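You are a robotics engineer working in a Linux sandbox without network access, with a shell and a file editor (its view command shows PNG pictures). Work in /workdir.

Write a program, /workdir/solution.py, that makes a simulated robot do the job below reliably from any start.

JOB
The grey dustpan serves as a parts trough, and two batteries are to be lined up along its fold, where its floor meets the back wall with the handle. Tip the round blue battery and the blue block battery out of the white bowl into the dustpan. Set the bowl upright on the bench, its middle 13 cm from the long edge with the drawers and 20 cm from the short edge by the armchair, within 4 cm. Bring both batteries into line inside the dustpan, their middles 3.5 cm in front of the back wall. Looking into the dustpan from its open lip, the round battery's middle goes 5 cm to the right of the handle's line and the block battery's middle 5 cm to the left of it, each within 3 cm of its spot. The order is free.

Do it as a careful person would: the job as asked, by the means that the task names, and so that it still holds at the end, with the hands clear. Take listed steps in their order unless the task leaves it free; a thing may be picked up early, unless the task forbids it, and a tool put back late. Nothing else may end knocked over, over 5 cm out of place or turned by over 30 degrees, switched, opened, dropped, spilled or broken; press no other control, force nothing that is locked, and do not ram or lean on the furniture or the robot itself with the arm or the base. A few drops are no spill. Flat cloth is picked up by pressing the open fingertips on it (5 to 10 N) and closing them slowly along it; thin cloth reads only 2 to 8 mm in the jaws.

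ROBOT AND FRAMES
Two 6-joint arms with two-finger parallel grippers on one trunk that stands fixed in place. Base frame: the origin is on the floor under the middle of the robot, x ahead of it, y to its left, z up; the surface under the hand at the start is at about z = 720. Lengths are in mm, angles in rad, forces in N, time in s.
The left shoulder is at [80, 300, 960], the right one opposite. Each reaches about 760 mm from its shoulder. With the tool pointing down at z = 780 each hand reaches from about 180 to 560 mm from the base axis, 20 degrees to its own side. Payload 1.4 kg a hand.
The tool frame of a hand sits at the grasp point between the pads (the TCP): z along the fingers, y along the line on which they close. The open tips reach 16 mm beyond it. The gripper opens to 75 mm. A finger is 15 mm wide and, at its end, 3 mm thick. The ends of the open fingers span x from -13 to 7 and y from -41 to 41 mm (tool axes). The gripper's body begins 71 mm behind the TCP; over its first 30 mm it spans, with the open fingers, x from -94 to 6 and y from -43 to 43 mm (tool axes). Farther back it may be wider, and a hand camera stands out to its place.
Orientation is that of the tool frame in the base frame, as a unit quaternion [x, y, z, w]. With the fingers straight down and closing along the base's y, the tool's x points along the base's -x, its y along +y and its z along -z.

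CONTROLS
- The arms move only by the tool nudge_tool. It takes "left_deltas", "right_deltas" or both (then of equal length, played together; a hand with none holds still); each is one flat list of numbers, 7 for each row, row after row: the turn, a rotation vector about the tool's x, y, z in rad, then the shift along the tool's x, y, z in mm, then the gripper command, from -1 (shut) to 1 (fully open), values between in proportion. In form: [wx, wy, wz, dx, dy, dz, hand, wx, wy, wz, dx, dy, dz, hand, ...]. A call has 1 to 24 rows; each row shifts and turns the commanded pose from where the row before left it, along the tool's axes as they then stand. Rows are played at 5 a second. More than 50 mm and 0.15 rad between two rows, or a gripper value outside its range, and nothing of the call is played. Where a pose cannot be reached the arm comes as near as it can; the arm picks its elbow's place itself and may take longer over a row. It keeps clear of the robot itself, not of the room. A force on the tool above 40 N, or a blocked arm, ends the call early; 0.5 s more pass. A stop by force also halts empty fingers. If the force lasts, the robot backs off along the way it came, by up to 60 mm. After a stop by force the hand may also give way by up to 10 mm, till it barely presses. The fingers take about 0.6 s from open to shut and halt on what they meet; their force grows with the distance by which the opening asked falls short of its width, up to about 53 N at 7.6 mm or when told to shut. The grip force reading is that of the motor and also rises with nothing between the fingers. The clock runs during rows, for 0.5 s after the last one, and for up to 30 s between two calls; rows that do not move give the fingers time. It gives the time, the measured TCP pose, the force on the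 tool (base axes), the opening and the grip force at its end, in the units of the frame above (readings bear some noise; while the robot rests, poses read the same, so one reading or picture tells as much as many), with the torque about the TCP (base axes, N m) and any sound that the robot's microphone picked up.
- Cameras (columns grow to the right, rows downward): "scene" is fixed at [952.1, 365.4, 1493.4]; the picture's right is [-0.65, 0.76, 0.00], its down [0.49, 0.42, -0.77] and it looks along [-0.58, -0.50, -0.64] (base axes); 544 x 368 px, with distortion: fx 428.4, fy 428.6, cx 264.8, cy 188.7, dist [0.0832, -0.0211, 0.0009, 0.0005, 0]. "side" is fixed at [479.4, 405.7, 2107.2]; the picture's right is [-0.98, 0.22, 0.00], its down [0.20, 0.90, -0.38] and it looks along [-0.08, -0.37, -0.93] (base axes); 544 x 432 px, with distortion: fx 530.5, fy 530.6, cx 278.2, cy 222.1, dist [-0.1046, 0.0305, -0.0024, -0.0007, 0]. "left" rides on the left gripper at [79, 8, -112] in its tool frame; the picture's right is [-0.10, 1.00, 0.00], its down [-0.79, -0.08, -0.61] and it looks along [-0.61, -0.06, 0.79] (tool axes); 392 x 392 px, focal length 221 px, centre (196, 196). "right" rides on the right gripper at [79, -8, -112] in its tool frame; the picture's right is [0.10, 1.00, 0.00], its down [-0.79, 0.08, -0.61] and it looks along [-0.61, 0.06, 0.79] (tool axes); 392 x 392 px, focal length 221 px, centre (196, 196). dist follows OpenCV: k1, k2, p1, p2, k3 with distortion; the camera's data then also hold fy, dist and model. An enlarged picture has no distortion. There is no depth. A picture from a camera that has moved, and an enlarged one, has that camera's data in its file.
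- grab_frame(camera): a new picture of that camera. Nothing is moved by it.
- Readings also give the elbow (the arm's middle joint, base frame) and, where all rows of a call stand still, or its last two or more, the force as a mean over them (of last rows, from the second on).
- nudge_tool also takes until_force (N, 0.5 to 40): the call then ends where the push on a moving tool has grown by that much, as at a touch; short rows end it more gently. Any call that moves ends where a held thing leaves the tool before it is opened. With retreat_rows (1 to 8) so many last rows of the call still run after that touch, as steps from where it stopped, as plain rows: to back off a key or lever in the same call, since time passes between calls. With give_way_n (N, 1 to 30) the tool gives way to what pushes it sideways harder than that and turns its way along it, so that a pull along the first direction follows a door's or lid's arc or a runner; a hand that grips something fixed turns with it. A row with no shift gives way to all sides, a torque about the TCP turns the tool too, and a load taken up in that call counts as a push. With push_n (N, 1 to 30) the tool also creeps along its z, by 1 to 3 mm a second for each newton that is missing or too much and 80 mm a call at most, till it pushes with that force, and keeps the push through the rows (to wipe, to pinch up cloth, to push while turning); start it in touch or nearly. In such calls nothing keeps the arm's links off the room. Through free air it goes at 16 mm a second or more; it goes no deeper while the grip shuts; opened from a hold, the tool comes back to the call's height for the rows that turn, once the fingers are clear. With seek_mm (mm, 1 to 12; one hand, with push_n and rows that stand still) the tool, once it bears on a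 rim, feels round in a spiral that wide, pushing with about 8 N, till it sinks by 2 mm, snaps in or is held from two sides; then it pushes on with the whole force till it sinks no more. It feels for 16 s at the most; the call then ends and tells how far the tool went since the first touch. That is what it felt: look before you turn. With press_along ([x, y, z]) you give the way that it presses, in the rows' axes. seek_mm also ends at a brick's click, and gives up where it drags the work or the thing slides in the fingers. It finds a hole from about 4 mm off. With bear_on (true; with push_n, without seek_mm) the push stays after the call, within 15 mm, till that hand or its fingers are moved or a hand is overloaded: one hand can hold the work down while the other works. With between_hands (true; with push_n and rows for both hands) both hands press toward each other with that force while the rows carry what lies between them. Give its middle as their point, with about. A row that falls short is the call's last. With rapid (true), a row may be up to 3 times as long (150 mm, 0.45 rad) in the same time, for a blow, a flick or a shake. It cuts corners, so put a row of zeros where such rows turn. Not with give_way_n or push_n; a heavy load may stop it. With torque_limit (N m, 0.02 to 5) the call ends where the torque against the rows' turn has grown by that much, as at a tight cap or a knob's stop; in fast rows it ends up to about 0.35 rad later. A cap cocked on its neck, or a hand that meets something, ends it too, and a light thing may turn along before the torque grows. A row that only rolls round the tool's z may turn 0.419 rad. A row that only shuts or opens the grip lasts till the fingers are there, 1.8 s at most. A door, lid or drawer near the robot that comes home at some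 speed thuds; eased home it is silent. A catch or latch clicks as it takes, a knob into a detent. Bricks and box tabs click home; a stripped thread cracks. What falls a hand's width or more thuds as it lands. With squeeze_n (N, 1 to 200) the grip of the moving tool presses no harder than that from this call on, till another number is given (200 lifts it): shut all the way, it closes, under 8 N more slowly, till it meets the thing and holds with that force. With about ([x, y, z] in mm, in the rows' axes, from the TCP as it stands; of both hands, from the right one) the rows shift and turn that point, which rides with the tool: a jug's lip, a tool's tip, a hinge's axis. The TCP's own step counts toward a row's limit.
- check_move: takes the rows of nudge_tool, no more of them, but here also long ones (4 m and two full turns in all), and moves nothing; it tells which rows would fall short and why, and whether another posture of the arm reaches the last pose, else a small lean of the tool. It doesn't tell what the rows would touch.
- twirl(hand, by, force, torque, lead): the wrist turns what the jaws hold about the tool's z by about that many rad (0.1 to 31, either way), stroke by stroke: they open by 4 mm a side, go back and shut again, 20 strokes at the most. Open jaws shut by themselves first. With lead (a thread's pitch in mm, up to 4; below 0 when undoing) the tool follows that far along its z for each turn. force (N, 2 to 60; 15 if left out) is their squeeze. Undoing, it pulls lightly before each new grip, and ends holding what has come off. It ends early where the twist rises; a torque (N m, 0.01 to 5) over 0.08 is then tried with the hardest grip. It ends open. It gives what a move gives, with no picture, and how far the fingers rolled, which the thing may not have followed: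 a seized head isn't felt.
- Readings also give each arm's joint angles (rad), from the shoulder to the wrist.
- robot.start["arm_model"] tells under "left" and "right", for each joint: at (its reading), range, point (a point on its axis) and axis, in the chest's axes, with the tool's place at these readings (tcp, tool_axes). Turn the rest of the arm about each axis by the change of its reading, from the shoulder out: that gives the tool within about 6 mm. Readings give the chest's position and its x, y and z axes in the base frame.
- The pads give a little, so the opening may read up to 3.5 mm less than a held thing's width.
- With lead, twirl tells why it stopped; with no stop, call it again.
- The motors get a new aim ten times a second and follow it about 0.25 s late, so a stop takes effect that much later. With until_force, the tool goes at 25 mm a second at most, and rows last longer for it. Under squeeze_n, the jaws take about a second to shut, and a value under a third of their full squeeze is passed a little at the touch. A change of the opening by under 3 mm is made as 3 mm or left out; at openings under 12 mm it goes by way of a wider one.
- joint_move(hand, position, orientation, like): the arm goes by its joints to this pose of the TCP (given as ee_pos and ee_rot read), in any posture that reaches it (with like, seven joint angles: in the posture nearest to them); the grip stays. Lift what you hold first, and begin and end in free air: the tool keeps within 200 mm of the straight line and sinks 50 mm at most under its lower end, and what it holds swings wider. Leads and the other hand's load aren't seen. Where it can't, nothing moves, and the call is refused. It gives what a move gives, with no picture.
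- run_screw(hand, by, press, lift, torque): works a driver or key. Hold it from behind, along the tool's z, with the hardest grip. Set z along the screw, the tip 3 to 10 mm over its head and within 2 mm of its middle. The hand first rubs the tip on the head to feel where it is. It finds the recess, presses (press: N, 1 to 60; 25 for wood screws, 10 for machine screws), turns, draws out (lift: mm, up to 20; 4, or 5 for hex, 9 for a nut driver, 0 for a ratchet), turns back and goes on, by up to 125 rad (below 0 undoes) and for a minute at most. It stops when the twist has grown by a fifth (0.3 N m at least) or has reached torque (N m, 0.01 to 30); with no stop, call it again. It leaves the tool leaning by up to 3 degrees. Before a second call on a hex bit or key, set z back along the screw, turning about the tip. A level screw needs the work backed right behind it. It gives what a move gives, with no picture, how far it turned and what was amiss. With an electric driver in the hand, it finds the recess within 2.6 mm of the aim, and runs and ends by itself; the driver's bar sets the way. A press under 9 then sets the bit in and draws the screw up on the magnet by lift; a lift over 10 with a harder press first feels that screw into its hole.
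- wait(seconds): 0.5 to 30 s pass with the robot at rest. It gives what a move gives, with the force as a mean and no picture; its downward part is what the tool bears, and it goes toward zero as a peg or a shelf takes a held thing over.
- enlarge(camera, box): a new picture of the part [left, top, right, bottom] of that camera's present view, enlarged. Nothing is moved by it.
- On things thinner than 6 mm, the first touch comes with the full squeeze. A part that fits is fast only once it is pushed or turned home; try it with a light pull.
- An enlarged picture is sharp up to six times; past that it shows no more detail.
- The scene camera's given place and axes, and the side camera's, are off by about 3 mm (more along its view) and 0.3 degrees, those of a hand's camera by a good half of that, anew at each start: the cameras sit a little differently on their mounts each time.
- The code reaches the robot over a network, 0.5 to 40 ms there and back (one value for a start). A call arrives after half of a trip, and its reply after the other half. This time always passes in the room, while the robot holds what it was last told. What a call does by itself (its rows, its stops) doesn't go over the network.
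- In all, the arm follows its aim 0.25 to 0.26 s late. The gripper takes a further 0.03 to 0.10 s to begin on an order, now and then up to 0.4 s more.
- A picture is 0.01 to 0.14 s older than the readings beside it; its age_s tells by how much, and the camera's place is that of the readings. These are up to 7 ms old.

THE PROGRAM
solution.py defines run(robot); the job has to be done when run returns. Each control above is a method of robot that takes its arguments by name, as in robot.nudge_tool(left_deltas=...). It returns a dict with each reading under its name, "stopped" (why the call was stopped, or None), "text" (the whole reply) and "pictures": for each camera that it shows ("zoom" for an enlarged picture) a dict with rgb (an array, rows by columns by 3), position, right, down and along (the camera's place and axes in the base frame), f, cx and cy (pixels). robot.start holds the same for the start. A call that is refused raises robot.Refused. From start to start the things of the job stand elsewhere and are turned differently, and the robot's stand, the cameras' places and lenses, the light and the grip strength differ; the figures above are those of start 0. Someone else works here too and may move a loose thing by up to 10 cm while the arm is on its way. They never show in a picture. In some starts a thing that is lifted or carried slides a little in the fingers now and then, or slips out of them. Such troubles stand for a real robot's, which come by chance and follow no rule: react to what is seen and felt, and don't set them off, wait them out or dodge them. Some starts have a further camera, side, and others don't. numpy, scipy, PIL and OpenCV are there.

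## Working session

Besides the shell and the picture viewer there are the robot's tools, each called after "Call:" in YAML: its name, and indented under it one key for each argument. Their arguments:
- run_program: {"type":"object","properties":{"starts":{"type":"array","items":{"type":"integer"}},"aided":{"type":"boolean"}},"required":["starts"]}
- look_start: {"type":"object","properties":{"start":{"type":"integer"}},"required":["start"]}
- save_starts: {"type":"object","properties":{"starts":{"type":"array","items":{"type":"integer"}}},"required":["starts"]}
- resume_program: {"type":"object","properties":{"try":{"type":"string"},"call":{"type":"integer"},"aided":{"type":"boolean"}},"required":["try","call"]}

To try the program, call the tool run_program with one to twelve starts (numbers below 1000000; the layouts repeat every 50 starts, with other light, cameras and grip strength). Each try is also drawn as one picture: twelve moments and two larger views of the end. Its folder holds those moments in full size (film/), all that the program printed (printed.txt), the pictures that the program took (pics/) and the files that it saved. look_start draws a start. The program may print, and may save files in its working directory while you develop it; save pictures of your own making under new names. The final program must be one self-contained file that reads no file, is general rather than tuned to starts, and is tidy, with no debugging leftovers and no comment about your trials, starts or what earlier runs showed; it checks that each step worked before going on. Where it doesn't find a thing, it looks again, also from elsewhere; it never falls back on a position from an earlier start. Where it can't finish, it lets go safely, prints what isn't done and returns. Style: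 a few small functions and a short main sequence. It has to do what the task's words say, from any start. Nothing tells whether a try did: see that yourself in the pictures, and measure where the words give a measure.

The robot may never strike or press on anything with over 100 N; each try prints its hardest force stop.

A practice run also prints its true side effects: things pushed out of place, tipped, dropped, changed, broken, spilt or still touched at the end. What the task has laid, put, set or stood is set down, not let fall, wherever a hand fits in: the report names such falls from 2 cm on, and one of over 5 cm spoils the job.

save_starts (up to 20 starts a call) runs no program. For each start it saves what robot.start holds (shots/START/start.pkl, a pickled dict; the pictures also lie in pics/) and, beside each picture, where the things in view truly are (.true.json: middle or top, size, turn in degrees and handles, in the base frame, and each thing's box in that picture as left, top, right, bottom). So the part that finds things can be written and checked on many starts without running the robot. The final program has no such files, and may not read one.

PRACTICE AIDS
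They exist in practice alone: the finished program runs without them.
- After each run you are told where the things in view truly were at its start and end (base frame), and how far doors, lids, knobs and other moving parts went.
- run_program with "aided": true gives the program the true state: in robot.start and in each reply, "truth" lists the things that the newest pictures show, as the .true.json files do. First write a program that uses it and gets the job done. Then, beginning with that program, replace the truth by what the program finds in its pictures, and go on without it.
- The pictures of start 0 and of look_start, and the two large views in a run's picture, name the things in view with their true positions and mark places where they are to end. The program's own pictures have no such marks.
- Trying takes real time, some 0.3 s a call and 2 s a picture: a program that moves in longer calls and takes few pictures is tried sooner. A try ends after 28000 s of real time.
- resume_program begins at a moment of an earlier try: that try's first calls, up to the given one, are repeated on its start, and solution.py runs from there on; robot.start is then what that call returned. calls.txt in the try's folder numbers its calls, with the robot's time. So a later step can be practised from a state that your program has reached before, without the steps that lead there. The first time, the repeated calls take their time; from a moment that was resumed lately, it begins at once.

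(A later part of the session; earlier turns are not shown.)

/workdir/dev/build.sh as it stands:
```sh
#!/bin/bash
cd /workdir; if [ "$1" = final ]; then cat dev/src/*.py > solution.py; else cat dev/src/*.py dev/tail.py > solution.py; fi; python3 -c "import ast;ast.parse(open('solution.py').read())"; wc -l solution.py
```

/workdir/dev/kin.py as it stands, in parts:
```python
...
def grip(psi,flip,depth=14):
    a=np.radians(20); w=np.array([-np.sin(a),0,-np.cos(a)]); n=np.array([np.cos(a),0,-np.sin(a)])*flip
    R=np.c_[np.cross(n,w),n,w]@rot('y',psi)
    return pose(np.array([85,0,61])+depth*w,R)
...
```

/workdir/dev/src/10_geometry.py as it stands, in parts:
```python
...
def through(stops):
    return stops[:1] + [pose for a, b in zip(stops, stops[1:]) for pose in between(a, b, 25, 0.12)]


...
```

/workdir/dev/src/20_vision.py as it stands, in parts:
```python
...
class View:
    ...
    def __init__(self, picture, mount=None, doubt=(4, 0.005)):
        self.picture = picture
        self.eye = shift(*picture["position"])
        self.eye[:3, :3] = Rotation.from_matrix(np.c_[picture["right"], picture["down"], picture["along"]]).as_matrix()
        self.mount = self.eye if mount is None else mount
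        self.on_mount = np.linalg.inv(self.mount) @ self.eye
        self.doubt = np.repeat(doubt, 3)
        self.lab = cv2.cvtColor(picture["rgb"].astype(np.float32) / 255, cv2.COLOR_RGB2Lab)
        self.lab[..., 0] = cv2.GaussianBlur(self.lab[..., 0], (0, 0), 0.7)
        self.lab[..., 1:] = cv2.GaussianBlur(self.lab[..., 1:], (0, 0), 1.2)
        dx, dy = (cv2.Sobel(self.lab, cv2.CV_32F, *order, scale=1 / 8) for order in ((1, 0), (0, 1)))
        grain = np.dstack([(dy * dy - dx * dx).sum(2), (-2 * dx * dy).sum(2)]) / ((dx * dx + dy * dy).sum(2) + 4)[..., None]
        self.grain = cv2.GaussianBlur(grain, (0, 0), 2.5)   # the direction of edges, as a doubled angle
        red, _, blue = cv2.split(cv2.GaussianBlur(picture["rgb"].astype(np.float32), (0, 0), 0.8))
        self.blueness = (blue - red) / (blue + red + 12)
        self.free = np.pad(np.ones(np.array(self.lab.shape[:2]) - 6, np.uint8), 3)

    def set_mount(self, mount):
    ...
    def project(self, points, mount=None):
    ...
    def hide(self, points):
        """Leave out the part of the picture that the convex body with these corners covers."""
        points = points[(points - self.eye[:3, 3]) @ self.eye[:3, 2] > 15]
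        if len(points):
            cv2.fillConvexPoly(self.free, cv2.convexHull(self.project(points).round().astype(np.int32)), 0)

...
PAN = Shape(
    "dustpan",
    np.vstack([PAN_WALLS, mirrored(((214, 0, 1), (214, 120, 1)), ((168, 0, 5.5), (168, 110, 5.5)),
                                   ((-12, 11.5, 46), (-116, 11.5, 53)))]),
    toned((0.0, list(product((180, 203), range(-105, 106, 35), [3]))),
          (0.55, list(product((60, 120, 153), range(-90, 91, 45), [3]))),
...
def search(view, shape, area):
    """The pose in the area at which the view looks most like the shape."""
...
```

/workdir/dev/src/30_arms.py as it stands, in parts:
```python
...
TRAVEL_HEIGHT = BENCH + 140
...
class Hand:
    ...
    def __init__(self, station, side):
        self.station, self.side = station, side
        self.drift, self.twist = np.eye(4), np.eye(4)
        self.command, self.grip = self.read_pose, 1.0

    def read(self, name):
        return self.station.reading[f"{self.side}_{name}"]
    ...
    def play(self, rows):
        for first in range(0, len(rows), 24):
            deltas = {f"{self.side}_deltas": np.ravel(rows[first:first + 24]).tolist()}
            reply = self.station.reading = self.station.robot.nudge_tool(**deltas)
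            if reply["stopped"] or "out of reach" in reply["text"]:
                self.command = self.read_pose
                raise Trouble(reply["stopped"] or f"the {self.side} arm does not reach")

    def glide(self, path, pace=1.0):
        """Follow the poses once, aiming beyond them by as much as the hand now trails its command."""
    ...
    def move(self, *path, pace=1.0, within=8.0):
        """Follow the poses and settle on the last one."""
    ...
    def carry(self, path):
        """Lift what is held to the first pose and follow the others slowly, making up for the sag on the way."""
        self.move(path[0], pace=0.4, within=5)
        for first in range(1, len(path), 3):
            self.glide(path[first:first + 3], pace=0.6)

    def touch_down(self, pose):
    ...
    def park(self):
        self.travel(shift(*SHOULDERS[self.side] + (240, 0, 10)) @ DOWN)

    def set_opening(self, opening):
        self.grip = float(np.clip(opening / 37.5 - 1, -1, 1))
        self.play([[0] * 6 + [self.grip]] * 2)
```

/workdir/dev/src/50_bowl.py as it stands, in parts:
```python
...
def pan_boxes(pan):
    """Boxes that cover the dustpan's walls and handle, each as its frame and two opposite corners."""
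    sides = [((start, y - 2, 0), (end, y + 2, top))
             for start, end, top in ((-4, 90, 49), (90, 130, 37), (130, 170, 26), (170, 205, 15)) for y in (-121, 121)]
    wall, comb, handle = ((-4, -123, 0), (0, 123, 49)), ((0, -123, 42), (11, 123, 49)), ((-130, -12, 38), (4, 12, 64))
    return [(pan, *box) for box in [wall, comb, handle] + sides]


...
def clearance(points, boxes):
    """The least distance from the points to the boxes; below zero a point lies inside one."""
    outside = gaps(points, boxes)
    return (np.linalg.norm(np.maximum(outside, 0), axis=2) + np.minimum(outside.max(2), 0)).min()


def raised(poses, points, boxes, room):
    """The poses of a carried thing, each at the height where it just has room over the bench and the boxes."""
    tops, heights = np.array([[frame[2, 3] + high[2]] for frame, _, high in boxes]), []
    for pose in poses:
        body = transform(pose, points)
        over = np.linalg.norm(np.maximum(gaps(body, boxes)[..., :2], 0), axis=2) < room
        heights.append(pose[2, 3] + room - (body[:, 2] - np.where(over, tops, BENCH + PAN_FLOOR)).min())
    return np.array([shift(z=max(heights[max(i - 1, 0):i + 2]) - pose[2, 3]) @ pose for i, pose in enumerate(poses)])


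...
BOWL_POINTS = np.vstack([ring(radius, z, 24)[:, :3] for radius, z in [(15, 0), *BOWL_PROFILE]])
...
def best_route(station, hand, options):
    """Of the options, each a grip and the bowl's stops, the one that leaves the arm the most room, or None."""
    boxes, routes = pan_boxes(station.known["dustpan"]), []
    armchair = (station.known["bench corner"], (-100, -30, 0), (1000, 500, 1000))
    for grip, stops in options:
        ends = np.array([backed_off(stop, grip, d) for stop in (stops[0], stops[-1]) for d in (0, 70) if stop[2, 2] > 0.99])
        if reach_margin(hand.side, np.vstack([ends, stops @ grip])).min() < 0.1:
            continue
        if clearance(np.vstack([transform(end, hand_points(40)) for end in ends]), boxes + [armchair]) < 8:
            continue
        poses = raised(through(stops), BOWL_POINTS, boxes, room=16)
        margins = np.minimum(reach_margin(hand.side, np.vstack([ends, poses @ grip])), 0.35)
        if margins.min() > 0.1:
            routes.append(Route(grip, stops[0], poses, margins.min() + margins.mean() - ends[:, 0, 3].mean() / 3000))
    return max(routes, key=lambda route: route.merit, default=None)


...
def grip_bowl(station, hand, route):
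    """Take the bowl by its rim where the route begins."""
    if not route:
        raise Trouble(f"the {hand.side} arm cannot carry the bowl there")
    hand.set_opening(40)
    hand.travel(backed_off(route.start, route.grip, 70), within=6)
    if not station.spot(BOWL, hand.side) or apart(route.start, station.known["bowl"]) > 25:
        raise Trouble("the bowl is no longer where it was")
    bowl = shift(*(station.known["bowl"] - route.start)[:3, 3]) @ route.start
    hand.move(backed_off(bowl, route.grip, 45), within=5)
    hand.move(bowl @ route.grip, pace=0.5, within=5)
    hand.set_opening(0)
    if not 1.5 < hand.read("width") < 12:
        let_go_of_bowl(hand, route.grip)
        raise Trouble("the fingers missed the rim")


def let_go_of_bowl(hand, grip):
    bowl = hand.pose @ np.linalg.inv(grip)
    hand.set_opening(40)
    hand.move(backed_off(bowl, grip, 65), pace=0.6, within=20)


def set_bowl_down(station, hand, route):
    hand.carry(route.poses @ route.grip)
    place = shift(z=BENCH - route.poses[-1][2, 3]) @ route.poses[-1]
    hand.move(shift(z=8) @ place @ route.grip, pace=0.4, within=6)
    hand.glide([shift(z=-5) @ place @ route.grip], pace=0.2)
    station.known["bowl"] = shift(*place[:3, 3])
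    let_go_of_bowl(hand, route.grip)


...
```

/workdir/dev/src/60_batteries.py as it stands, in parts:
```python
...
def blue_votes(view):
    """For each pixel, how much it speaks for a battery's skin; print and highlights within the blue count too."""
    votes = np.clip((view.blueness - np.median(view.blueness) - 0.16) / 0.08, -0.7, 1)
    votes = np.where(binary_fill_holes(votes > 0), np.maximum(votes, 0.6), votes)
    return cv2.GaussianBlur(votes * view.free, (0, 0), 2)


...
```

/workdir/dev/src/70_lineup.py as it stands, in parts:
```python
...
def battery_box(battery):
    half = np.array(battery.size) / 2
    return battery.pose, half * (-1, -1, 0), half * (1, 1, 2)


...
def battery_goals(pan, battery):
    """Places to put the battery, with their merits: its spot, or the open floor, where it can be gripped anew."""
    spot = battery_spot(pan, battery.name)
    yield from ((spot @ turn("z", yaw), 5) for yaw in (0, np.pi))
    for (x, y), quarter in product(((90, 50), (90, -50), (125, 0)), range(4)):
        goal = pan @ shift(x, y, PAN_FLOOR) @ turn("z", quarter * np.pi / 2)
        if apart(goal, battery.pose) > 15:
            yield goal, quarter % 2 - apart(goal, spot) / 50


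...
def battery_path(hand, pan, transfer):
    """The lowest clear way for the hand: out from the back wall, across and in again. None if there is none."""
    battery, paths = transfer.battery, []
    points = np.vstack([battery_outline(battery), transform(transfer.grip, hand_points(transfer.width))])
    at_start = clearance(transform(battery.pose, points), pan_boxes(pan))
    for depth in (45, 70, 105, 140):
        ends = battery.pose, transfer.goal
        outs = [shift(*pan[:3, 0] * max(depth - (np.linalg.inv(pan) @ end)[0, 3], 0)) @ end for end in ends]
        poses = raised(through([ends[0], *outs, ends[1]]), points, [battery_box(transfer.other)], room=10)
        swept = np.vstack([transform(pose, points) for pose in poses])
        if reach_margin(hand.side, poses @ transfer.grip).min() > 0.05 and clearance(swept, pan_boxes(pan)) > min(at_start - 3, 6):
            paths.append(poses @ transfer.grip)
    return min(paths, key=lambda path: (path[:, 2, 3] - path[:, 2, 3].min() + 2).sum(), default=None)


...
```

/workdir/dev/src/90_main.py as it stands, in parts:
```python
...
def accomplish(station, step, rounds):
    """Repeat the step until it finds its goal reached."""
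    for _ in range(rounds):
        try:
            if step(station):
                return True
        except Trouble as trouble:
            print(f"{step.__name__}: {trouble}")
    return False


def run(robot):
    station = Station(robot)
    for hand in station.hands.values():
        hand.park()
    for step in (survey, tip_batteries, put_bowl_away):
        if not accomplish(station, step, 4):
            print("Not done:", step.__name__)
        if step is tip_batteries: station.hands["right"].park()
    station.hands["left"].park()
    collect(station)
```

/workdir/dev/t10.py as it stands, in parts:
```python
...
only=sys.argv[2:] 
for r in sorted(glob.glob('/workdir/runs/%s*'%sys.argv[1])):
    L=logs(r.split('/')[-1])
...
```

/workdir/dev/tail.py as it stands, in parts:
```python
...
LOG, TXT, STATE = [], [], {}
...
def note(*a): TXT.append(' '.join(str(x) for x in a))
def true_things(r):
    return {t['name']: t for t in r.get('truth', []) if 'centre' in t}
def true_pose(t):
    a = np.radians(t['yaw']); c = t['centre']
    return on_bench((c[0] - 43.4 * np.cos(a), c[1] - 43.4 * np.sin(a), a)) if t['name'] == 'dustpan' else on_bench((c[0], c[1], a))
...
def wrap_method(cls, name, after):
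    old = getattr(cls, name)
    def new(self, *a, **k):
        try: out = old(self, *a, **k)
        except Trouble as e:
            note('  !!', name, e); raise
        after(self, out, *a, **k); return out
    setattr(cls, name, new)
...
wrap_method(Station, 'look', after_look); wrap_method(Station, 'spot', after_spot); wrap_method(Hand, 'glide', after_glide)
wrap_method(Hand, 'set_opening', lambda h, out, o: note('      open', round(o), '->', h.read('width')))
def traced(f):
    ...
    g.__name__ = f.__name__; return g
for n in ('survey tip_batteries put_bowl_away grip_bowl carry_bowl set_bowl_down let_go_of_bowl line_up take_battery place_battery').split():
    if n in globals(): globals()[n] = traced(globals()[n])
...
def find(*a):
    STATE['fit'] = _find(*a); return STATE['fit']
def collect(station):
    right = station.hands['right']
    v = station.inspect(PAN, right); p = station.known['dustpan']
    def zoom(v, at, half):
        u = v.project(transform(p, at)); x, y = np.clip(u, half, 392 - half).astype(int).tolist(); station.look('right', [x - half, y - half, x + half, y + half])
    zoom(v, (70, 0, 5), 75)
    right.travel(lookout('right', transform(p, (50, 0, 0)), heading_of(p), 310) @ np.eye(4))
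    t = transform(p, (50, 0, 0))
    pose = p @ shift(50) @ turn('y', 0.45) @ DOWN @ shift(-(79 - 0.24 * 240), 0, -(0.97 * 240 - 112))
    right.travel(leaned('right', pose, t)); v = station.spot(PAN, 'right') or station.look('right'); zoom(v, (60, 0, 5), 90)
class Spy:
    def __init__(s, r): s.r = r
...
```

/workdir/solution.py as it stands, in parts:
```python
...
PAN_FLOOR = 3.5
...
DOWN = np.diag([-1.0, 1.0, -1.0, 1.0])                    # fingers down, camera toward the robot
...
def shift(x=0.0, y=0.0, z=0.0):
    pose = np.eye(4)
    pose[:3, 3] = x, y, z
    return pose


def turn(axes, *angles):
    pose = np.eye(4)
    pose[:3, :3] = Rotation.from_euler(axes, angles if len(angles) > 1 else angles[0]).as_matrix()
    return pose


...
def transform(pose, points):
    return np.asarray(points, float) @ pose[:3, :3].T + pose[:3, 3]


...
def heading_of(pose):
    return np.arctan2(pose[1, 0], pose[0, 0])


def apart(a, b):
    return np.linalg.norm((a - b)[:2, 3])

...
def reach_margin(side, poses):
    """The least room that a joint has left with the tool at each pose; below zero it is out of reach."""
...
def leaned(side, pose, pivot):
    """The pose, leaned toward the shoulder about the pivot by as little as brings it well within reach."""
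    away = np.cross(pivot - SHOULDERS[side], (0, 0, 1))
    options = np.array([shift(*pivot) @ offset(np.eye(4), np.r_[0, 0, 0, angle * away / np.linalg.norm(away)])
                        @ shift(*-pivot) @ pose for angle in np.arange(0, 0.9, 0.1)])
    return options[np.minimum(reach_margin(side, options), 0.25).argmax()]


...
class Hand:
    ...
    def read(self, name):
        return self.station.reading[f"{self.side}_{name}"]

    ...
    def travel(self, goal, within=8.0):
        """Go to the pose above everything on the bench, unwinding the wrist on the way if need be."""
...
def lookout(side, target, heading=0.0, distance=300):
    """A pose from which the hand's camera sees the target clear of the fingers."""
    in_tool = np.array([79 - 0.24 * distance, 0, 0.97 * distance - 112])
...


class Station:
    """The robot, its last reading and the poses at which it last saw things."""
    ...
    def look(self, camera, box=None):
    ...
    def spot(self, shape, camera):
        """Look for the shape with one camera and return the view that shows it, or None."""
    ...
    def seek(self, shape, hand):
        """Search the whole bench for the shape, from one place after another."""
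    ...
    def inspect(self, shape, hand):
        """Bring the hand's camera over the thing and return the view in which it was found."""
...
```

View /workdir/dev/a.png

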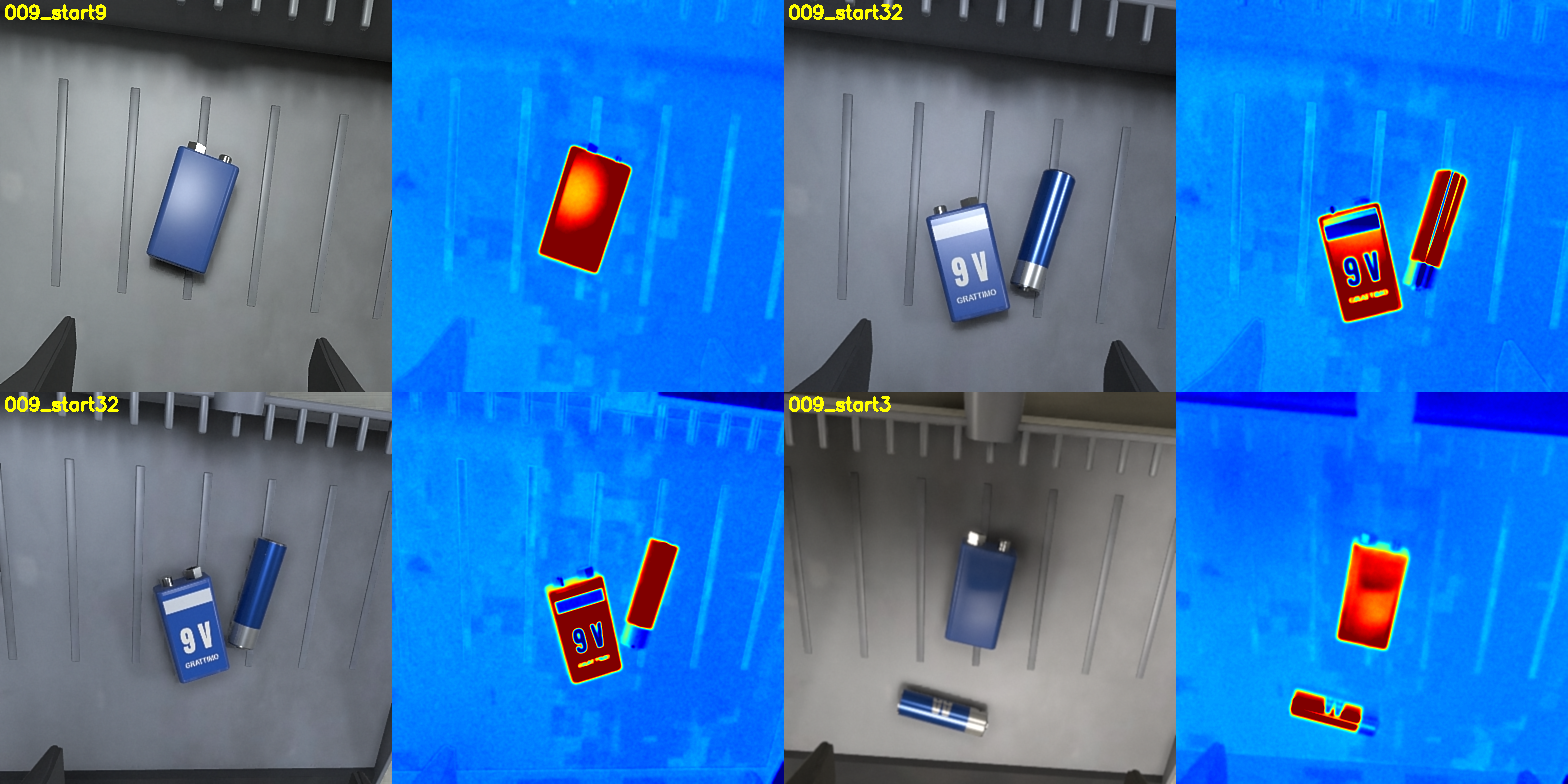

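```bash
cd /workdir/dev && cat > ed.py <<'EOF'
def sub(path, a, b, n=1):
    path='/workdir/dev/'+path; s=open(path).read(); assert a in s, (path,a); open(path,'w').write(s.replace(a,b,n))
EOF
python3 - <<'EOF'
from ed import sub
sub('src/20_vision.py','''        red, _, blue = cv2.split(cv2.GaussianBlur(picture["rgb"].astype(np.float32), (0, 0), 0.8))
        self.blueness = (blue - red) / (blue + red + 12)
''','''        red, _, blue = cv2.split(cv2.GaussianBlur(picture["rgb"].astype(np.float32), (0, 0), 0.8))
        self.brightness = blue + red + 12
        self.blueness = (blue - red) / self.brightness
''')
sub('src/60_batteries.py','''    votes = np.clip((view.blueness - np.median(view.blueness) - 0.16) / 0.08, -0.7, 1)
''','''    votes = np.clip(2 * (view.blueness - np.median(view.blueness)) / np.minimum(22 / view.brightness, 0.16) - 2, -0.7, 1)
''')
sub('src/50_bowl.py','def raised(poses, points, boxes, room):','def raised(poses, points, boxes, room, beside):')
sub('src/50_bowl.py','axis=2) < room','axis=2) < beside')
sub('src/50_bowl.py','room=16)','room=16, beside=16)')
sub('src/70_lineup.py','''    for (x, y), quarter in product(((90, 50), (90, -50), (125, 0)), range(4)):
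        goal = pan @ shift(x, y, PAN_FLOOR) @ turn("z", quarter * np.pi / 2)
        if apart(goal, battery.pose) > 15:
            yield goal, quarter % 2 - apart(goal, spot) / 50
''','''    local = np.linalg.inv(pan) @ battery.pose
    ready = local[0, 3] > 75 and abs(local[1, 0]) > 0.9
    for (x, y), quarter in product(((90, 50), (90, -50), (125, 0)), range(4)):
        goal = pan @ shift(x, y, PAN_FLOOR) @ turn("z", quarter * np.pi / 2)
        if apart(goal, battery.pose) > 15 or not ready:
            yield goal, quarter % 2 - apart(goal, spot) / 50 - 8 * ready
''')
sub('src/70_lineup.py','''    at_start = clearance(transform(battery.pose, points), pan_boxes(pan))
    for depth in (45, 70, 105, 140):
        ends = battery.pose, transfer.goal
        outs = [shift(*pan[:3, 0] * max(depth - (np.linalg.inv(pan) @ end)[0, 3], 0)) @ end for end in ends]
        poses = raised(through([ends[0], *outs, ends[1]]), points, [battery_box(transfer.other)], room=10)
        swept = np.vstack([transform(pose, points) for pose in poses])
        if reach_margin(hand.side, poses @ transfer.grip).min() > 0.05 and clearance(swept, pan_boxes(pan)) > min(at_start - 3, 6):
            paths.append(poses @ transfer.grip)
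    return min(paths, key=lambda path: (path[:, 2, 3] - path[:, 2, 3].min() + 2).sum(), default=None)
''','''    walls, other = pan_boxes(pan), [battery_box(transfer.other)]
    to_walls, to_other = (min(clearance(transform(battery.pose, points), boxes) - 2, 8) for boxes in (walls, other))
    for depth, aside in product((0, 70, 105, 140), (0, -35, 35)):
        outs = [shift(*pan[:3, :2] @ (max(depth - (np.linalg.inv(pan) @ end)[0, 3], 0), y)) @ end
                for end, y in ((battery.pose, aside), (transfer.goal, 0))]
        poses = raised(through([battery.pose, *outs, transfer.goal]), points, other, room=10, beside=max(to_other, 0.1))
        swept = np.vstack([transform(pose, points) for pose in poses])
        if reach_margin(hand.side, poses @ transfer.grip).min() > 0.05 and clearance(swept, walls) > to_walls:
            paths.append(poses @ transfer.grip)
    return min(paths, key=lambda path: path[:, 2, 3].max() + len(path), default=None)
''')
sub('tail.py','''def collect(station):
    right = station.hands['right']
    v = station.inspect(PAN, right); p = station.known['dustpan']
    def zoom(v, at, half):
        u = v.project(transform(p, at)); x, y = np.clip(u, half, 392 - half).astype(int).tolist(); station.look('right', [x - half, y - half, x + half, y + half])
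    zoom(v, (70, 0, 5), 75)
    right.travel(lookout('right', transform(p, (50, 0, 0)), heading_of(p), 310) @ np.eye(4))
    t = transform(p, (50, 0, 0))
    pose = p @ shift(50) @ turn('y', 0.45) @ DOWN @ shift(-(79 - 0.24 * 240), 0, -(0.97 * 240 - 112))
    right.travel(leaned('right', pose, t)); v = station.spot(PAN, 'right') or station.look('right'); zoom(v, (60, 0, 5), 90)
''','''def pan_local(pan, pose):
    l = np.linalg.inv(pan) @ pose; return '(%d,%d|%d)' % (round(l[0, 3]), round(l[1, 3]), np.degrees(heading_of(l)))
def truth_local():
    T = true_things(STATE['pic'])
    if 'dustpan' not in T: return ''
    P = np.linalg.inv(true_pose(T['dustpan']))
    return 'true ' + ' '.join('%s%s' % (k[:2], (transform(P, T[k]['centre'])).round().astype(int)) for k in ('aa battery', 'block battery') if k in T)
_locate = locate_batteries
def locate_batteries(station, hand):
    B = _locate(station, hand); LOG[-1]['batteries'] = [tuple(b) for b in B.values()]
    note('   batteries', *['%s %s %s s=%d' % (b.name, b.size[2], pan_local(station.known['dustpan'], b.pose), b.score) for b in B.values()], truth_local()); return B
_best_transfer = best_transfer
def best_transfer(hand, pan, batteries):
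    t, path = _best_transfer(hand, pan, batteries)
    note('   transfer', t.battery.name, 'w', t.width, 'o', t.opening, 'room %.0f merit %.1f' % (t.room, t.merit), 'lean %.2f' % np.arccos(-t.grip[2, 2]), '->', pan_local(pan, t.goal), 'n', len(path), 'h %.0f' % (path[:, 2, 3].max() - 740)); return t, path
_convincing = convincing
def convincing(b):
    LOG[-1].setdefault('batteries', []).append(tuple(b))
    if STATE.get('tag') == 'take_battery': note('   seen', b.name, pan_local(LOG[-1]['known']['dustpan'], b.pose), 's=%d' % b.score, truth_local())
    return _convincing(b)
''')
sub('tail.py','grip_bowl carry_bowl set_bowl_down let_go_of_bowl line_up take_battery place_battery','grip_bowl set_bowl_down let_go_of_bowl line_up take_battery let_go_of_battery')
sub('tail.py',"wrap_method(Hand, 'set_opening'","wrap_method(Hand, 'carry', lambda h, out, p: note('   carried')); wrap_method(Hand, 'touch_down', lambda h, out, p: note('   touched'))\nwrap_method(Hand, 'set_opening'")
sub('src/90_main.py','''    collect(station)
''','''    accomplish(station, line_up, 10)
''')
EOF
python3 t11.py 0 30 | cut -c1-250 | grep -v "h1[0-3]$" ; cat > only_lineup.py <<'EOF'
def _run(robot):
    station = Station(robot)
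    station.seek(PAN, station.hands['right'])
    print(accomplish(station, line_up, 7))
EOF
./build.sh; cat only_lineup.py >> ../solution.py
```

```text
1.863870718744066
1048 solution.py
```

Call:
resume_program:
  try: "009_start2"
  call: 104
  aided: true

```text
start 2: the program ran to its end; ended at 261 s after 88 calls; force stops 0; side effects: none; picture: runs/010_start2/film.png
truly, at the start (base frame, mm): bowl middle [423.0, 91.0, 751.0], turned 7.0 degrees; dustpan middle [460.0, -258.0, 752.0], turned 90.0 degrees; aa battery middle [421.0, 111.0, 732.0], turned 7.0 degrees; dustpan top [460.0, -220.0, 725.0], turned 90.0 degrees; block battery middle [425.0, 76.0, 749.0], turned 7.0 degrees
truly, at the end (base frame, mm): bowl middle [457.0, 283.0, 751.0], turned 32.0 degrees; dustpan middle [460.0, -258.0, 752.0], turned 90.0 degrees; aa battery middle [415.0, -269.0, 731.0], turned 0.0 degrees; dustpan top [460.0, -220.0, 725.0], turned 90.0 degrees; block battery middle [511.0, -274.0, 736.0], turned 90.0 degrees; speaker panel middle [642.0, -340.0, 732.0], turned -102.0 degrees; speaker cabinet middle [715.0, -158.0, 760.0], turned -122.0 degrees; middle bench drawer middle [498.0, -295.0, 586.0], slid to 0.0 (shut 0.0, open 330.0); jar lid middle [786.0, -248.0, 786.0], turned -90.0 degrees; towel middle [703.0, -41.0, 730.0], its own corners [[802.0, 46.0, 724.0], [818.0, -102.0, 723.0], [607.0, -127.0, 723.0], [583.0, -28.0, 724.0]], 43% lying open; jar middle [786.0, -248.0, 754.0], turned -90.0 degrees; left bench drawer middle [498.0, 168.0, 586.0], slid to 0.0 (shut 0.0, open 330.0)
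truly, parts that move: middle bench drawer slides from 0 (shut) to 330 (open) mm: 0 at the start, 0 to 0 on the way, 0 at the end; left bench drawer slides from 0 (shut) to 330 (open) mm: 0 at the start, 0 to 0 on the way, 0 at the end
True
```

```bash
cd /workdir && wc -l dev/src/*.py dev/tail.py; sed -n 1,75p runs/010_start2/log.txt | cut -c1-150; grep -E "batteries|transfer|seen|open" runs/010_start2/log.txt | tail -18 | cut -c1-150
```

```text
   83 dev/src/10_geometry.py
  216 dev/src/20_vision.py
  141 dev/src/30_arms.py
   72 dev/src/40_station.py
  145 dev/src/50_bowl.py
   86 dev/src/60_batteries.py
  157 dev/src/70_lineup.py
   63 dev/src/90_main.py
   85 dev/tail.py
 1048 total
      r t=155.3 [ 370. -283. 1005.] err [-5. -1.  2.] [-0.  0.  0.] lag [-5. -1.  2.] F [-2.  0. -1.] w 74.9 m 0.28
#0 look right  t=-1 bow(457,283,751|32,0) dus(460,-258,752|90,0) aa (491,-221,731|-104,71) blo(456,-216,737|90,90)
   spot dustpan [ 464. -306.] 86.4 err [ 4. -5.] [0.93 0.81 5.51] drift [-0.  0.  1.] twist [ 1.  -0.9  0.2]
> line_up
      r t=161.3 [ 469. -234.  909.] err [1. 1. 2.] [ 2. -1. -0.] lag [-4. -0.  4.] F [-6. -2. -1.] w 74.9 m 0.28
#1 look right  t=-1 bow(457,283,751|32,0) dus(460,-258,752|90,0) aa (491,-221,731|-104,71) blo(456,-216,737|90,90)
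   spot dustpan [ 458. -304.] 86.5 err [-2. -3.] [0.89 0.63 5.01] drift [-0.  0.  5.] twist [1.5 1.5 0.2]
#2 look right [106, 0, 299, 194] t=-1 bow(457,283,751|32,0) dus(460,-258,752|90,0) aa (491,-221,731|-104,71) blo(456,-216,737|90,90)
   batteries block 26 (89,2|-32) s=978 round 14 (81,-32|-12) s=392 true aa[ 80 -31  11] bl[85  4 17]
   transfer round w 50 o 70 room 7 merit 17.4 lean 0.00 -> (35,50|89) n 18 h 36
> take_battery
      open 70 -> 70.0
      r t=168.2 [ 494. -225.  860.] err [ 0.  1. -2.] [0. 3. 1.] lag [-3.  0.  3.] F [3. 0. 2.] w 70.0 m 0.27
      r t=169.4 [ 494. -225.  800.] err [4. 3. 3.] [ 1. -0. -0.] lag [1. 3. 6.] F [ 1. -1.  0.] w 70.0 m 0.53
      r t=170.3 [ 494. -225.  800.] err [-4. -0. -6.] [-0.  1. -0.] lag [-3.  3. -1.] F [-1.  0.  0.] w 70.0 m 0.56
      r t=171.2 [ 494. -225.  800.] err [-3. -1. -4.] [-0.  1. -0.] lag [-6.  1. -5.] F [ 3.  0. -2.] w 70.0 m 0.56
      r t=172.1 [ 494. -225.  800.] err [-2. -1. -3.] [-0.  0. -0.] lag [-8.  0. -7.] F [ 1.  1. -2.] w 70.0 m 0.56
#3 look right  t=-1 bow(457,283,751|32,0) dus(460,-258,752|90,0) aa (491,-221,731|-104,71) blo(456,-216,737|90,90)
   spot dustpan [ 460. -301.] 86.3 err [-0.  0.] [0.89 0.58 4.85] drift [-0. -0.  6.] twist [ 0.8 -0.6  0.1]
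#4 look right [138, 64, 264, 190] t=-1 bow(457,283,751|32,0) dus(460,-258,752|90,0) aa (491,-221,731|-104,71) blo(456,-216,737|90,90)
   seen round (78,-30|-12) s=579 true aa[ 80 -31  11] bl[85  4 17]
      r t=173.2 [ 495. -225.  800.] err [ 7.  1. 15.] [ 0. -3.  0.] lag [-1.  1.  8.] F [-6. -0.  1.] w 70.0 m 0.48
      r t=174.3 [ 495. -225.  800.] err [-1. -1. -2.] [-0.  0.  0.] lag [-1.  0.  6.] F [-3.  0.  1.] w 70.0 m 0.47
      r t=175.4 [ 495. -225.  770.] err [3. 1. 4.] [0. 0. 0.] lag [2. 1. 9.] F [-2. -0.  1.] w 70.0 m 0.47
      r t=176.4 [ 495. -225.  762.] err [-1.  1. -3.] [-0.  0. -0.] lag [1. 2. 7.] F [ 2. -0.  1.] w 70.0 m 0.53
      r t=177.5 [ 495. -225.  750.] err [-2. -1.  0.] [-0.  0. -0.] lag [-1.  1.  7.] F [-5.  0.  0.] w 70.0 m 0.53
      r t=178.4 [ 494. -225.  748.] err [-1.  0.  1.] [0. 0. 0.] lag [-2.  1.  8.] F [-4.  0. -0.] w 70.0 m 0.53
      r t=179.3 [ 494. -225.  745.] err [-1. -0.  0.] [0. 0. 0.] lag [-3.  1.  8.] F [-6.  0.  2.] w 70.0 m 0.52
      r t=180.2 [ 494. -225.  743.] err [-0. -0.  3.] [0. 0. 0.] lag [-4.  1. 11.] F [-7. -1.  2.] w 70.0 m 0.51
      r t=181.2 [ 494. -225.  742.] err [-0. -0.  3.] [0. 0. 0.] lag [-4.  1. 13.] F [-8. -0.  4.] w 70.0 m 0.50
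      r t=182.1 [ 494. -225.  750.] err [ 0.  0. -5.] [0. 0. 0.] lag [-4.  1.  9.] F [-1.  0.  2.] w 70.0 m 0.50
   touched
      open 0 -> 48.6
      r t=184.1 [ 496. -222.  750.] err [-1. -0. -5.] [ 1.  0. -0.] lag [-4.  2.  3.] F [ 2. -1.  0.] w 48.6 m 0.51
      r t=185.0 [ 496. -222.  750.] err [-2. -1. -4.] [-0.  1. -0.] lag [-6.  1. -1.] F [-1. -1. -0.] w 48.6 m 0.51
      r t=187.0 [ 485. -227.  776.] err [ 1. -3. -4.] [-1. -0. -1.] lag [-5. -2. -5.] F [ 7.  1. -2.] w 48.6 m 0.57
      r t=188.9 [ 468. -236.  776.] err [ 0. -1. -0.] [ 0. -0. -0.] lag [-5. -3. -5.] F [ 3.  0. -2.] w 48.6 m 0.64
      r t=190.8 [ 451. -244.  776.] err [1. 3. 0.] [ 0. -0.  0.] lag [-4. -0. -5.] F [ 4.  1. -1.] w 48.6 m 0.70
      r t=192.7 [ 435. -252.  751.] err [ 5. -1.  8.] [ 1. -1. -0.] lag [ 0. -1.  4.] F [1. 1. 1.] w 48.6 m 0.85
      r t=194.6 [ 418. -260.  751.] err [-5.  0. -7.] [ 0.  1. -0.] lag [-4. -1. -3.] F [ 0. -1. -0.] w 48.6 m 0.90
      r t=196.0 [ 412. -263.  751.] err [-1.  0. -1.] [0. 0. 0.] lag [-5. -0. -4.] F [ 4.  1. -2.] w 48.6 m 0.77
   carried
      r t=196.9 [ 412. -263.  762.] err [-2. -0. -2.] [-0.  0.  0.] lag [-7. -0. -6.] F [-0. -2. -2.] w 48.6 m 0.77
      r t=198.0 [ 412. -263.  750.] err [ 4.  1. 10.] [-0. -1.  0.] lag [-3.  1.  4.] F [-2. -2.  2.] w 48.6 m 0.78
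      r t=198.9 [ 414. -262.  757.] err [ 3.  1. -0.] [ 0. -1. -0.] lag [0. 1. 4.] F [2. 1. 1.] w 48.6 m 0.78
      r t=199.8 [ 415. -262.  754.] err [-1. -0.  0.] [-0.  0. -0.] lag [-1.  1.  4.] F [ 0. -1.  1.] w 48.6 m 0.78
      r t=200.8 [ 413. -263.  751.] err [2. 0. 2.] [ 0. -0.  0.] lag [1. 1. 5.] F [ 0. -0.  2.] w 48.6 m 0.78
      r t=201.7 [ 413. -263.  750.] err [-0. -0. -1.] [0. 0. 0.] lag [1. 1. 4.] F [-0. -0.  2.] w 48.6 m 0.78
      r t=202.6 [ 413. -263.  746.] err [ 0. -0.  0.] [-0.  0. -0.] lag [1. 1. 4.] F [-1. -1.  2.] w 48.6 m 0.78
      r t=203.5 [ 412. -263.  743.] err [1. 0. 3.] [-0. -0. -0.] lag [1. 1. 7.] F [-0. -1.  4.] w 48.6 m 0.78
      r t=204.4 [ 413. -263.  743.] err [ 2. -2.  2.] [-1. -0. -0.] lag [ 4. -1. 10.] F [-2.  0.  5.] w 48.6 m 0.78
      r t=205.3 [ 415. -265.  750.] err [ 0.  0. -5.] [ 0. -0.  0.] lag [ 4. -0.  5.] F [1. 0. 2.] w 48.6 m 0.78
   touched
> let_go_of_battery
      open 62 -> 61.9
      r t=208.2 [ 413. -264.  805.] err [-10.  -1. -10.] [-1.  2.  0.] lag [-6. -2. -5.] F [-1. -0. -3.] w 61.9 m 0.78
> line_up
      open 75 -> 74.9
      r t=211.2 [ 464. -229.  909.] err [ 3. -0.  9.] [ 0. -1. -0.] lag [-3. -2.  5.] F [-6. -3. -2.] w 74.9 m 0.29
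#5 look right  t=-1 bow(457,283,751|32,0) dus(460,-258,752|90,0) aa (415,-268,730|0,64) blo(454,-213,737|90,90)
   spot dustpan [ 456. -301.] 86.4 err [-4. -0.] [0.89 0.59 5.21] drift [-0. -0.  6.] twist [0.9 1.2 0.1]
#6 look right [106, 2, 298, 194] t=-1 bow(457,283,751|32,0) dus(460,-258,752|90,0) aa (415,-268,730|0,64) blo(454,-213,737|90,90)
   batteries block 26 (91,3|-39) s=984 round 14 (33,43|90) s=378 true aa[33 45 10] bl[88  6 17]
   transfer block w 48 o 68 room 7 merit 18.4 lean 0.00 -> (35,-50|89) n 22 h 11
> take_battery
      open 68 -> 67.9
      r t=219.2 [ 459. -211.  860.] err [  1.   4. -10.] [1. 3. 0.] lag [-2.  2. -5.] F [10.  2. -1.] w 67.9 m 0.45
      r t=220.3 [ 459. -211.  800.] err [-2.  0.  2.] [ 0. -0. -0.] lag [-4.  2. -3.] F [ 4.  1. -1.] w 67.9 m 0.71
#7 look right  t=-1 bow(457,283,751|32,0) dus(460,-258,752|90,0) aa (415,-268,730|0,64) blo(454,-213,737|90,90)
   spot dustpan [ 459. -304.] 86.4 err [-1. -2.] [0.87 0.46 5.21] drift [-0. -0.  6.] twist [ 0.3 -1.1  0.1]
#8 look right [135, 66, 257, 188] t=-1 bow(457,283,751|32,0) dus(460,-258,752|90,0) aa (415,-268,730|0,64) blo(454,-213,737|90,90)
   seen block (87,4|-41) s=1172 true aa[33 45 10] bl[88  6 17]
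      r t=221.4 [ 461. -216.  801.] err [ 1. -0.  6.] [-0. -1.  0.] lag [-4.  2.  3.] F [-5. -1.  1.] w 67.9 m 0.65
      r t=222.3 [ 461. -216.  801.] err [ 2. -1.  0.] [-0.  0.  0.] lag [-2.  1.  4.] F [-1.  0. -0.] w 67.9 m 0.63
      r t=223.6 [ 461. -216.  771.] err [ 2. -1.  3.] [-0. -0.  0.] lag [-0. -0.  6.] F [0. 1. 2.] w 67.9 m 0.72
   batteries block 26 (89,2|-32) s=978 round 14 (81,-32|-12) s=392 true aa[ 80 -31  11] bl[85  4 17]
   transfer round w 50 o 70 room 7 merit 17.4 lean 0.00 -> (35,50|89) n 18 h 36
      open 70 -> 70.0
   seen round (78,-30|-12) s=579 true aa[ 80 -31  11] bl[85  4 17]
      open 0 -> 48.6
      open 62 -> 61.9
      open 75 -> 74.9
   batteries block 26 (91,3|-39) s=984 round 14 (33,43|90) s=378 true aa[33 45 10] bl[88  6 17]
   transfer block w 48 o 68 room 7 merit 18.4 lean 0.00 -> (35,-50|89) n 22 h 11
      open 68 -> 67.9
   seen block (87,4|-41) s=1172 true aa[33 45 10] bl[88  6 17]
      open 0 -> 47.6
      open 61 -> 60.5
      open 75 -> 74.5
   batteries block 26 (25,-50|-90) s=875 round 14 (32,44|89) s=352 true aa[32 45 11] bl[ 27 -51  16]
```

View /workdir/runs/010_start2/film.png

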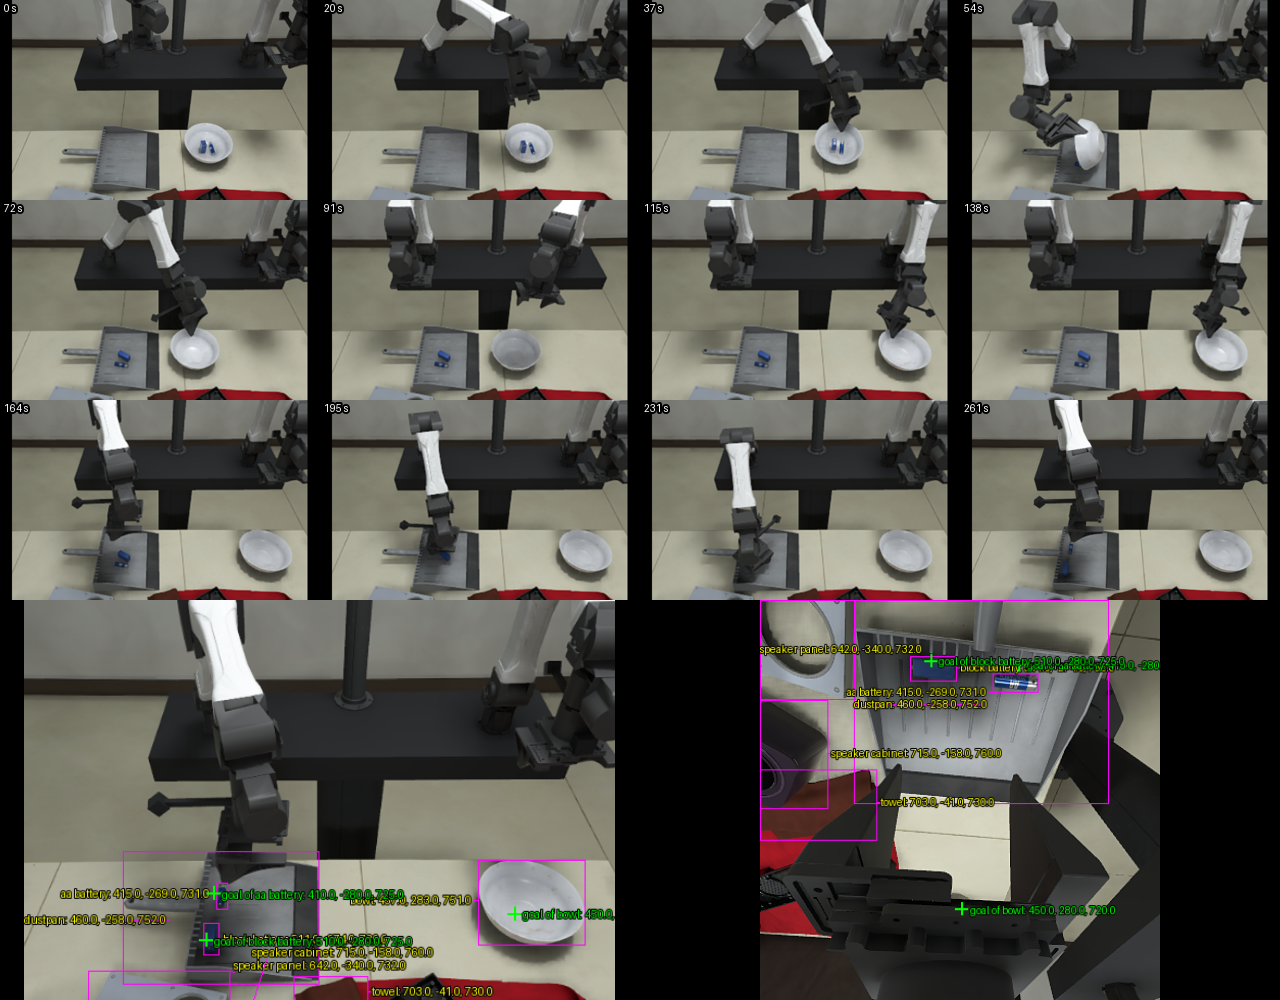

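```bash
cd /workdir/dev && python3 - <<'EOF'
from ed import sub
sub('src/30_arms.py','''        self.command, self.grip = self.read_pose, 1.0
''','''        self.command, self.grip = self.read_pose, 1.0
        self.trail = []     # the poses through which it has carried what it holds
''')
sub('src/30_arms.py','''        self.move(path[0], pace=0.4, within=5)
        for first in range(1, len(path), 3):
            self.glide(path[first:first + 3], pace=0.6)
''','''        self.trail.append(path[0])
        self.move(path[0], pace=0.4, within=5)
        for first in range(1, len(path), 3):
            self.glide(path[first:first + 3], pace=0.6)
            self.trail.extend(path[first:first + 3])
''')
sub('src/30_arms.py','''        self.play([[0] * 6 + [self.grip]] * 2)
''','''        self.play([[0] * 6 + [self.grip]] * 2)

    def close(self):
        """Shut the fingers and return the width of what they hold."""
        self.set_opening(0)
        self.trail = [self.pose]
        return self.read("width")

    def recover(self):
        """Put back what the hand still holds, let go and rise clear."""
        if self.grip == -1 and self.read("width") > 1.5 and len(self.trail) > 1:
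            start, *way = self.trail
            self.carry(way[::-1])
            self.move(start, pace=0.3, within=20)
        if self.grip == -1:
            self.set_opening(self.read("width") + 25)
        if self.pose[2, 3] < TRAVEL_HEIGHT - 40:
            self.move(shift(z=30) @ self.pose @ shift(z=-30), pace=0.5, within=20)
''')
sub('src/50_bowl.py','''    hand.set_opening(0)
    if not 1.5 < hand.read("width") < 12:
        let_go_of_bowl(hand, route.grip)
        raise''','''    if not 1.5 < hand.close() < 12:
        raise''')
sub('src/70_lineup.py','''    hand.set_opening(0)
    if hand.read("width") < 8:''','''    if hand.close() < 8:''')
sub('src/90_main.py','''        except Trouble as trouble:
            print(f"{step.__name__}: {trouble}")
''','''        except (Trouble, station.robot.Refused) as trouble:
            print(f"{step.__name__}: {trouble}")
            for hand in station.hands.values():
                try:
                    hand.recover()
                except Trouble as trouble:
                    print('recover:', trouble)
''')
sub('src/90_main.py','accomplish(station, step, 4)','accomplish(station, step, 6)')
sub('src/90_main.py','''    accomplish(station, line_up, 10)
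''','''    if not accomplish(station, line_up, 10):
        print("Not done: line up")
    station.hands["right"].park()
''')
sub('src/50_bowl.py','''    hand.carry(route.poses @ route.grip)
    station.reading''','''    first = int(np.argmax(route.poses[:, 2, 2] < 0.9))
    hand.carry(route.poses[:1] @ route.grip)
    watch(station, hand, route.grip)
    hand.carry(route.poses[:first] @ route.grip)
    watch(station, hand, route.grip)
    hand.carry(route.poses[first - 1:] @ route.grip)
    station.reading''')
sub('tail.py','def pan_local(','''def watch(station, hand, grip):
    for camera in station.fixed_cameras + [hand.side]:
        view = station.look(camera); view.hide(transform(hand.pose @ np.linalg.inv(grip), BOWL_POINTS * 1.1)); LOG[-1]['tag'] = 'watch'
        f = find(view, PAN, station.known['dustpan'])
        note('   watch', camera, *(((f.pose - station.known['dustpan'])[:2, 3].round(), np.round(f[2:], 2)) if f else ['none']))
def pan_local(''')
sub('tail.py',"wrap_method(Hand, 'carry',","wrap_method(Hand, 'recover', lambda h, out: note('   recovered', h.side)); wrap_method(Hand, 'carry',")
EOF
cat > rep.py <<'EOF'
# summary of runs: python3 rep.py PREFIX [grep]
import glob,sys,re
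for r in sorted(glob.glob('/workdir/runs/%s*'%sys.argv[1]),key=lambda r:(r[14:17],int(r.split('start')[-1]))):
    try: T=open(r+'/log.txt').read().split('\n')
    except: print(r,'no log'); continue
    print('==',r[14:],open(r+'/printed.txt').read().strip().replace('\n',' / ')[:400])
    for l in T:
        if re.search(sys.argv[2] if len(sys.argv)>2 else '!!|NOT FOUND|transfer|batteries|Traceback',l) and not l.startswith('>'): print(l[:170])
EOF
./build.sh
```

```text
1082 solution.py
```

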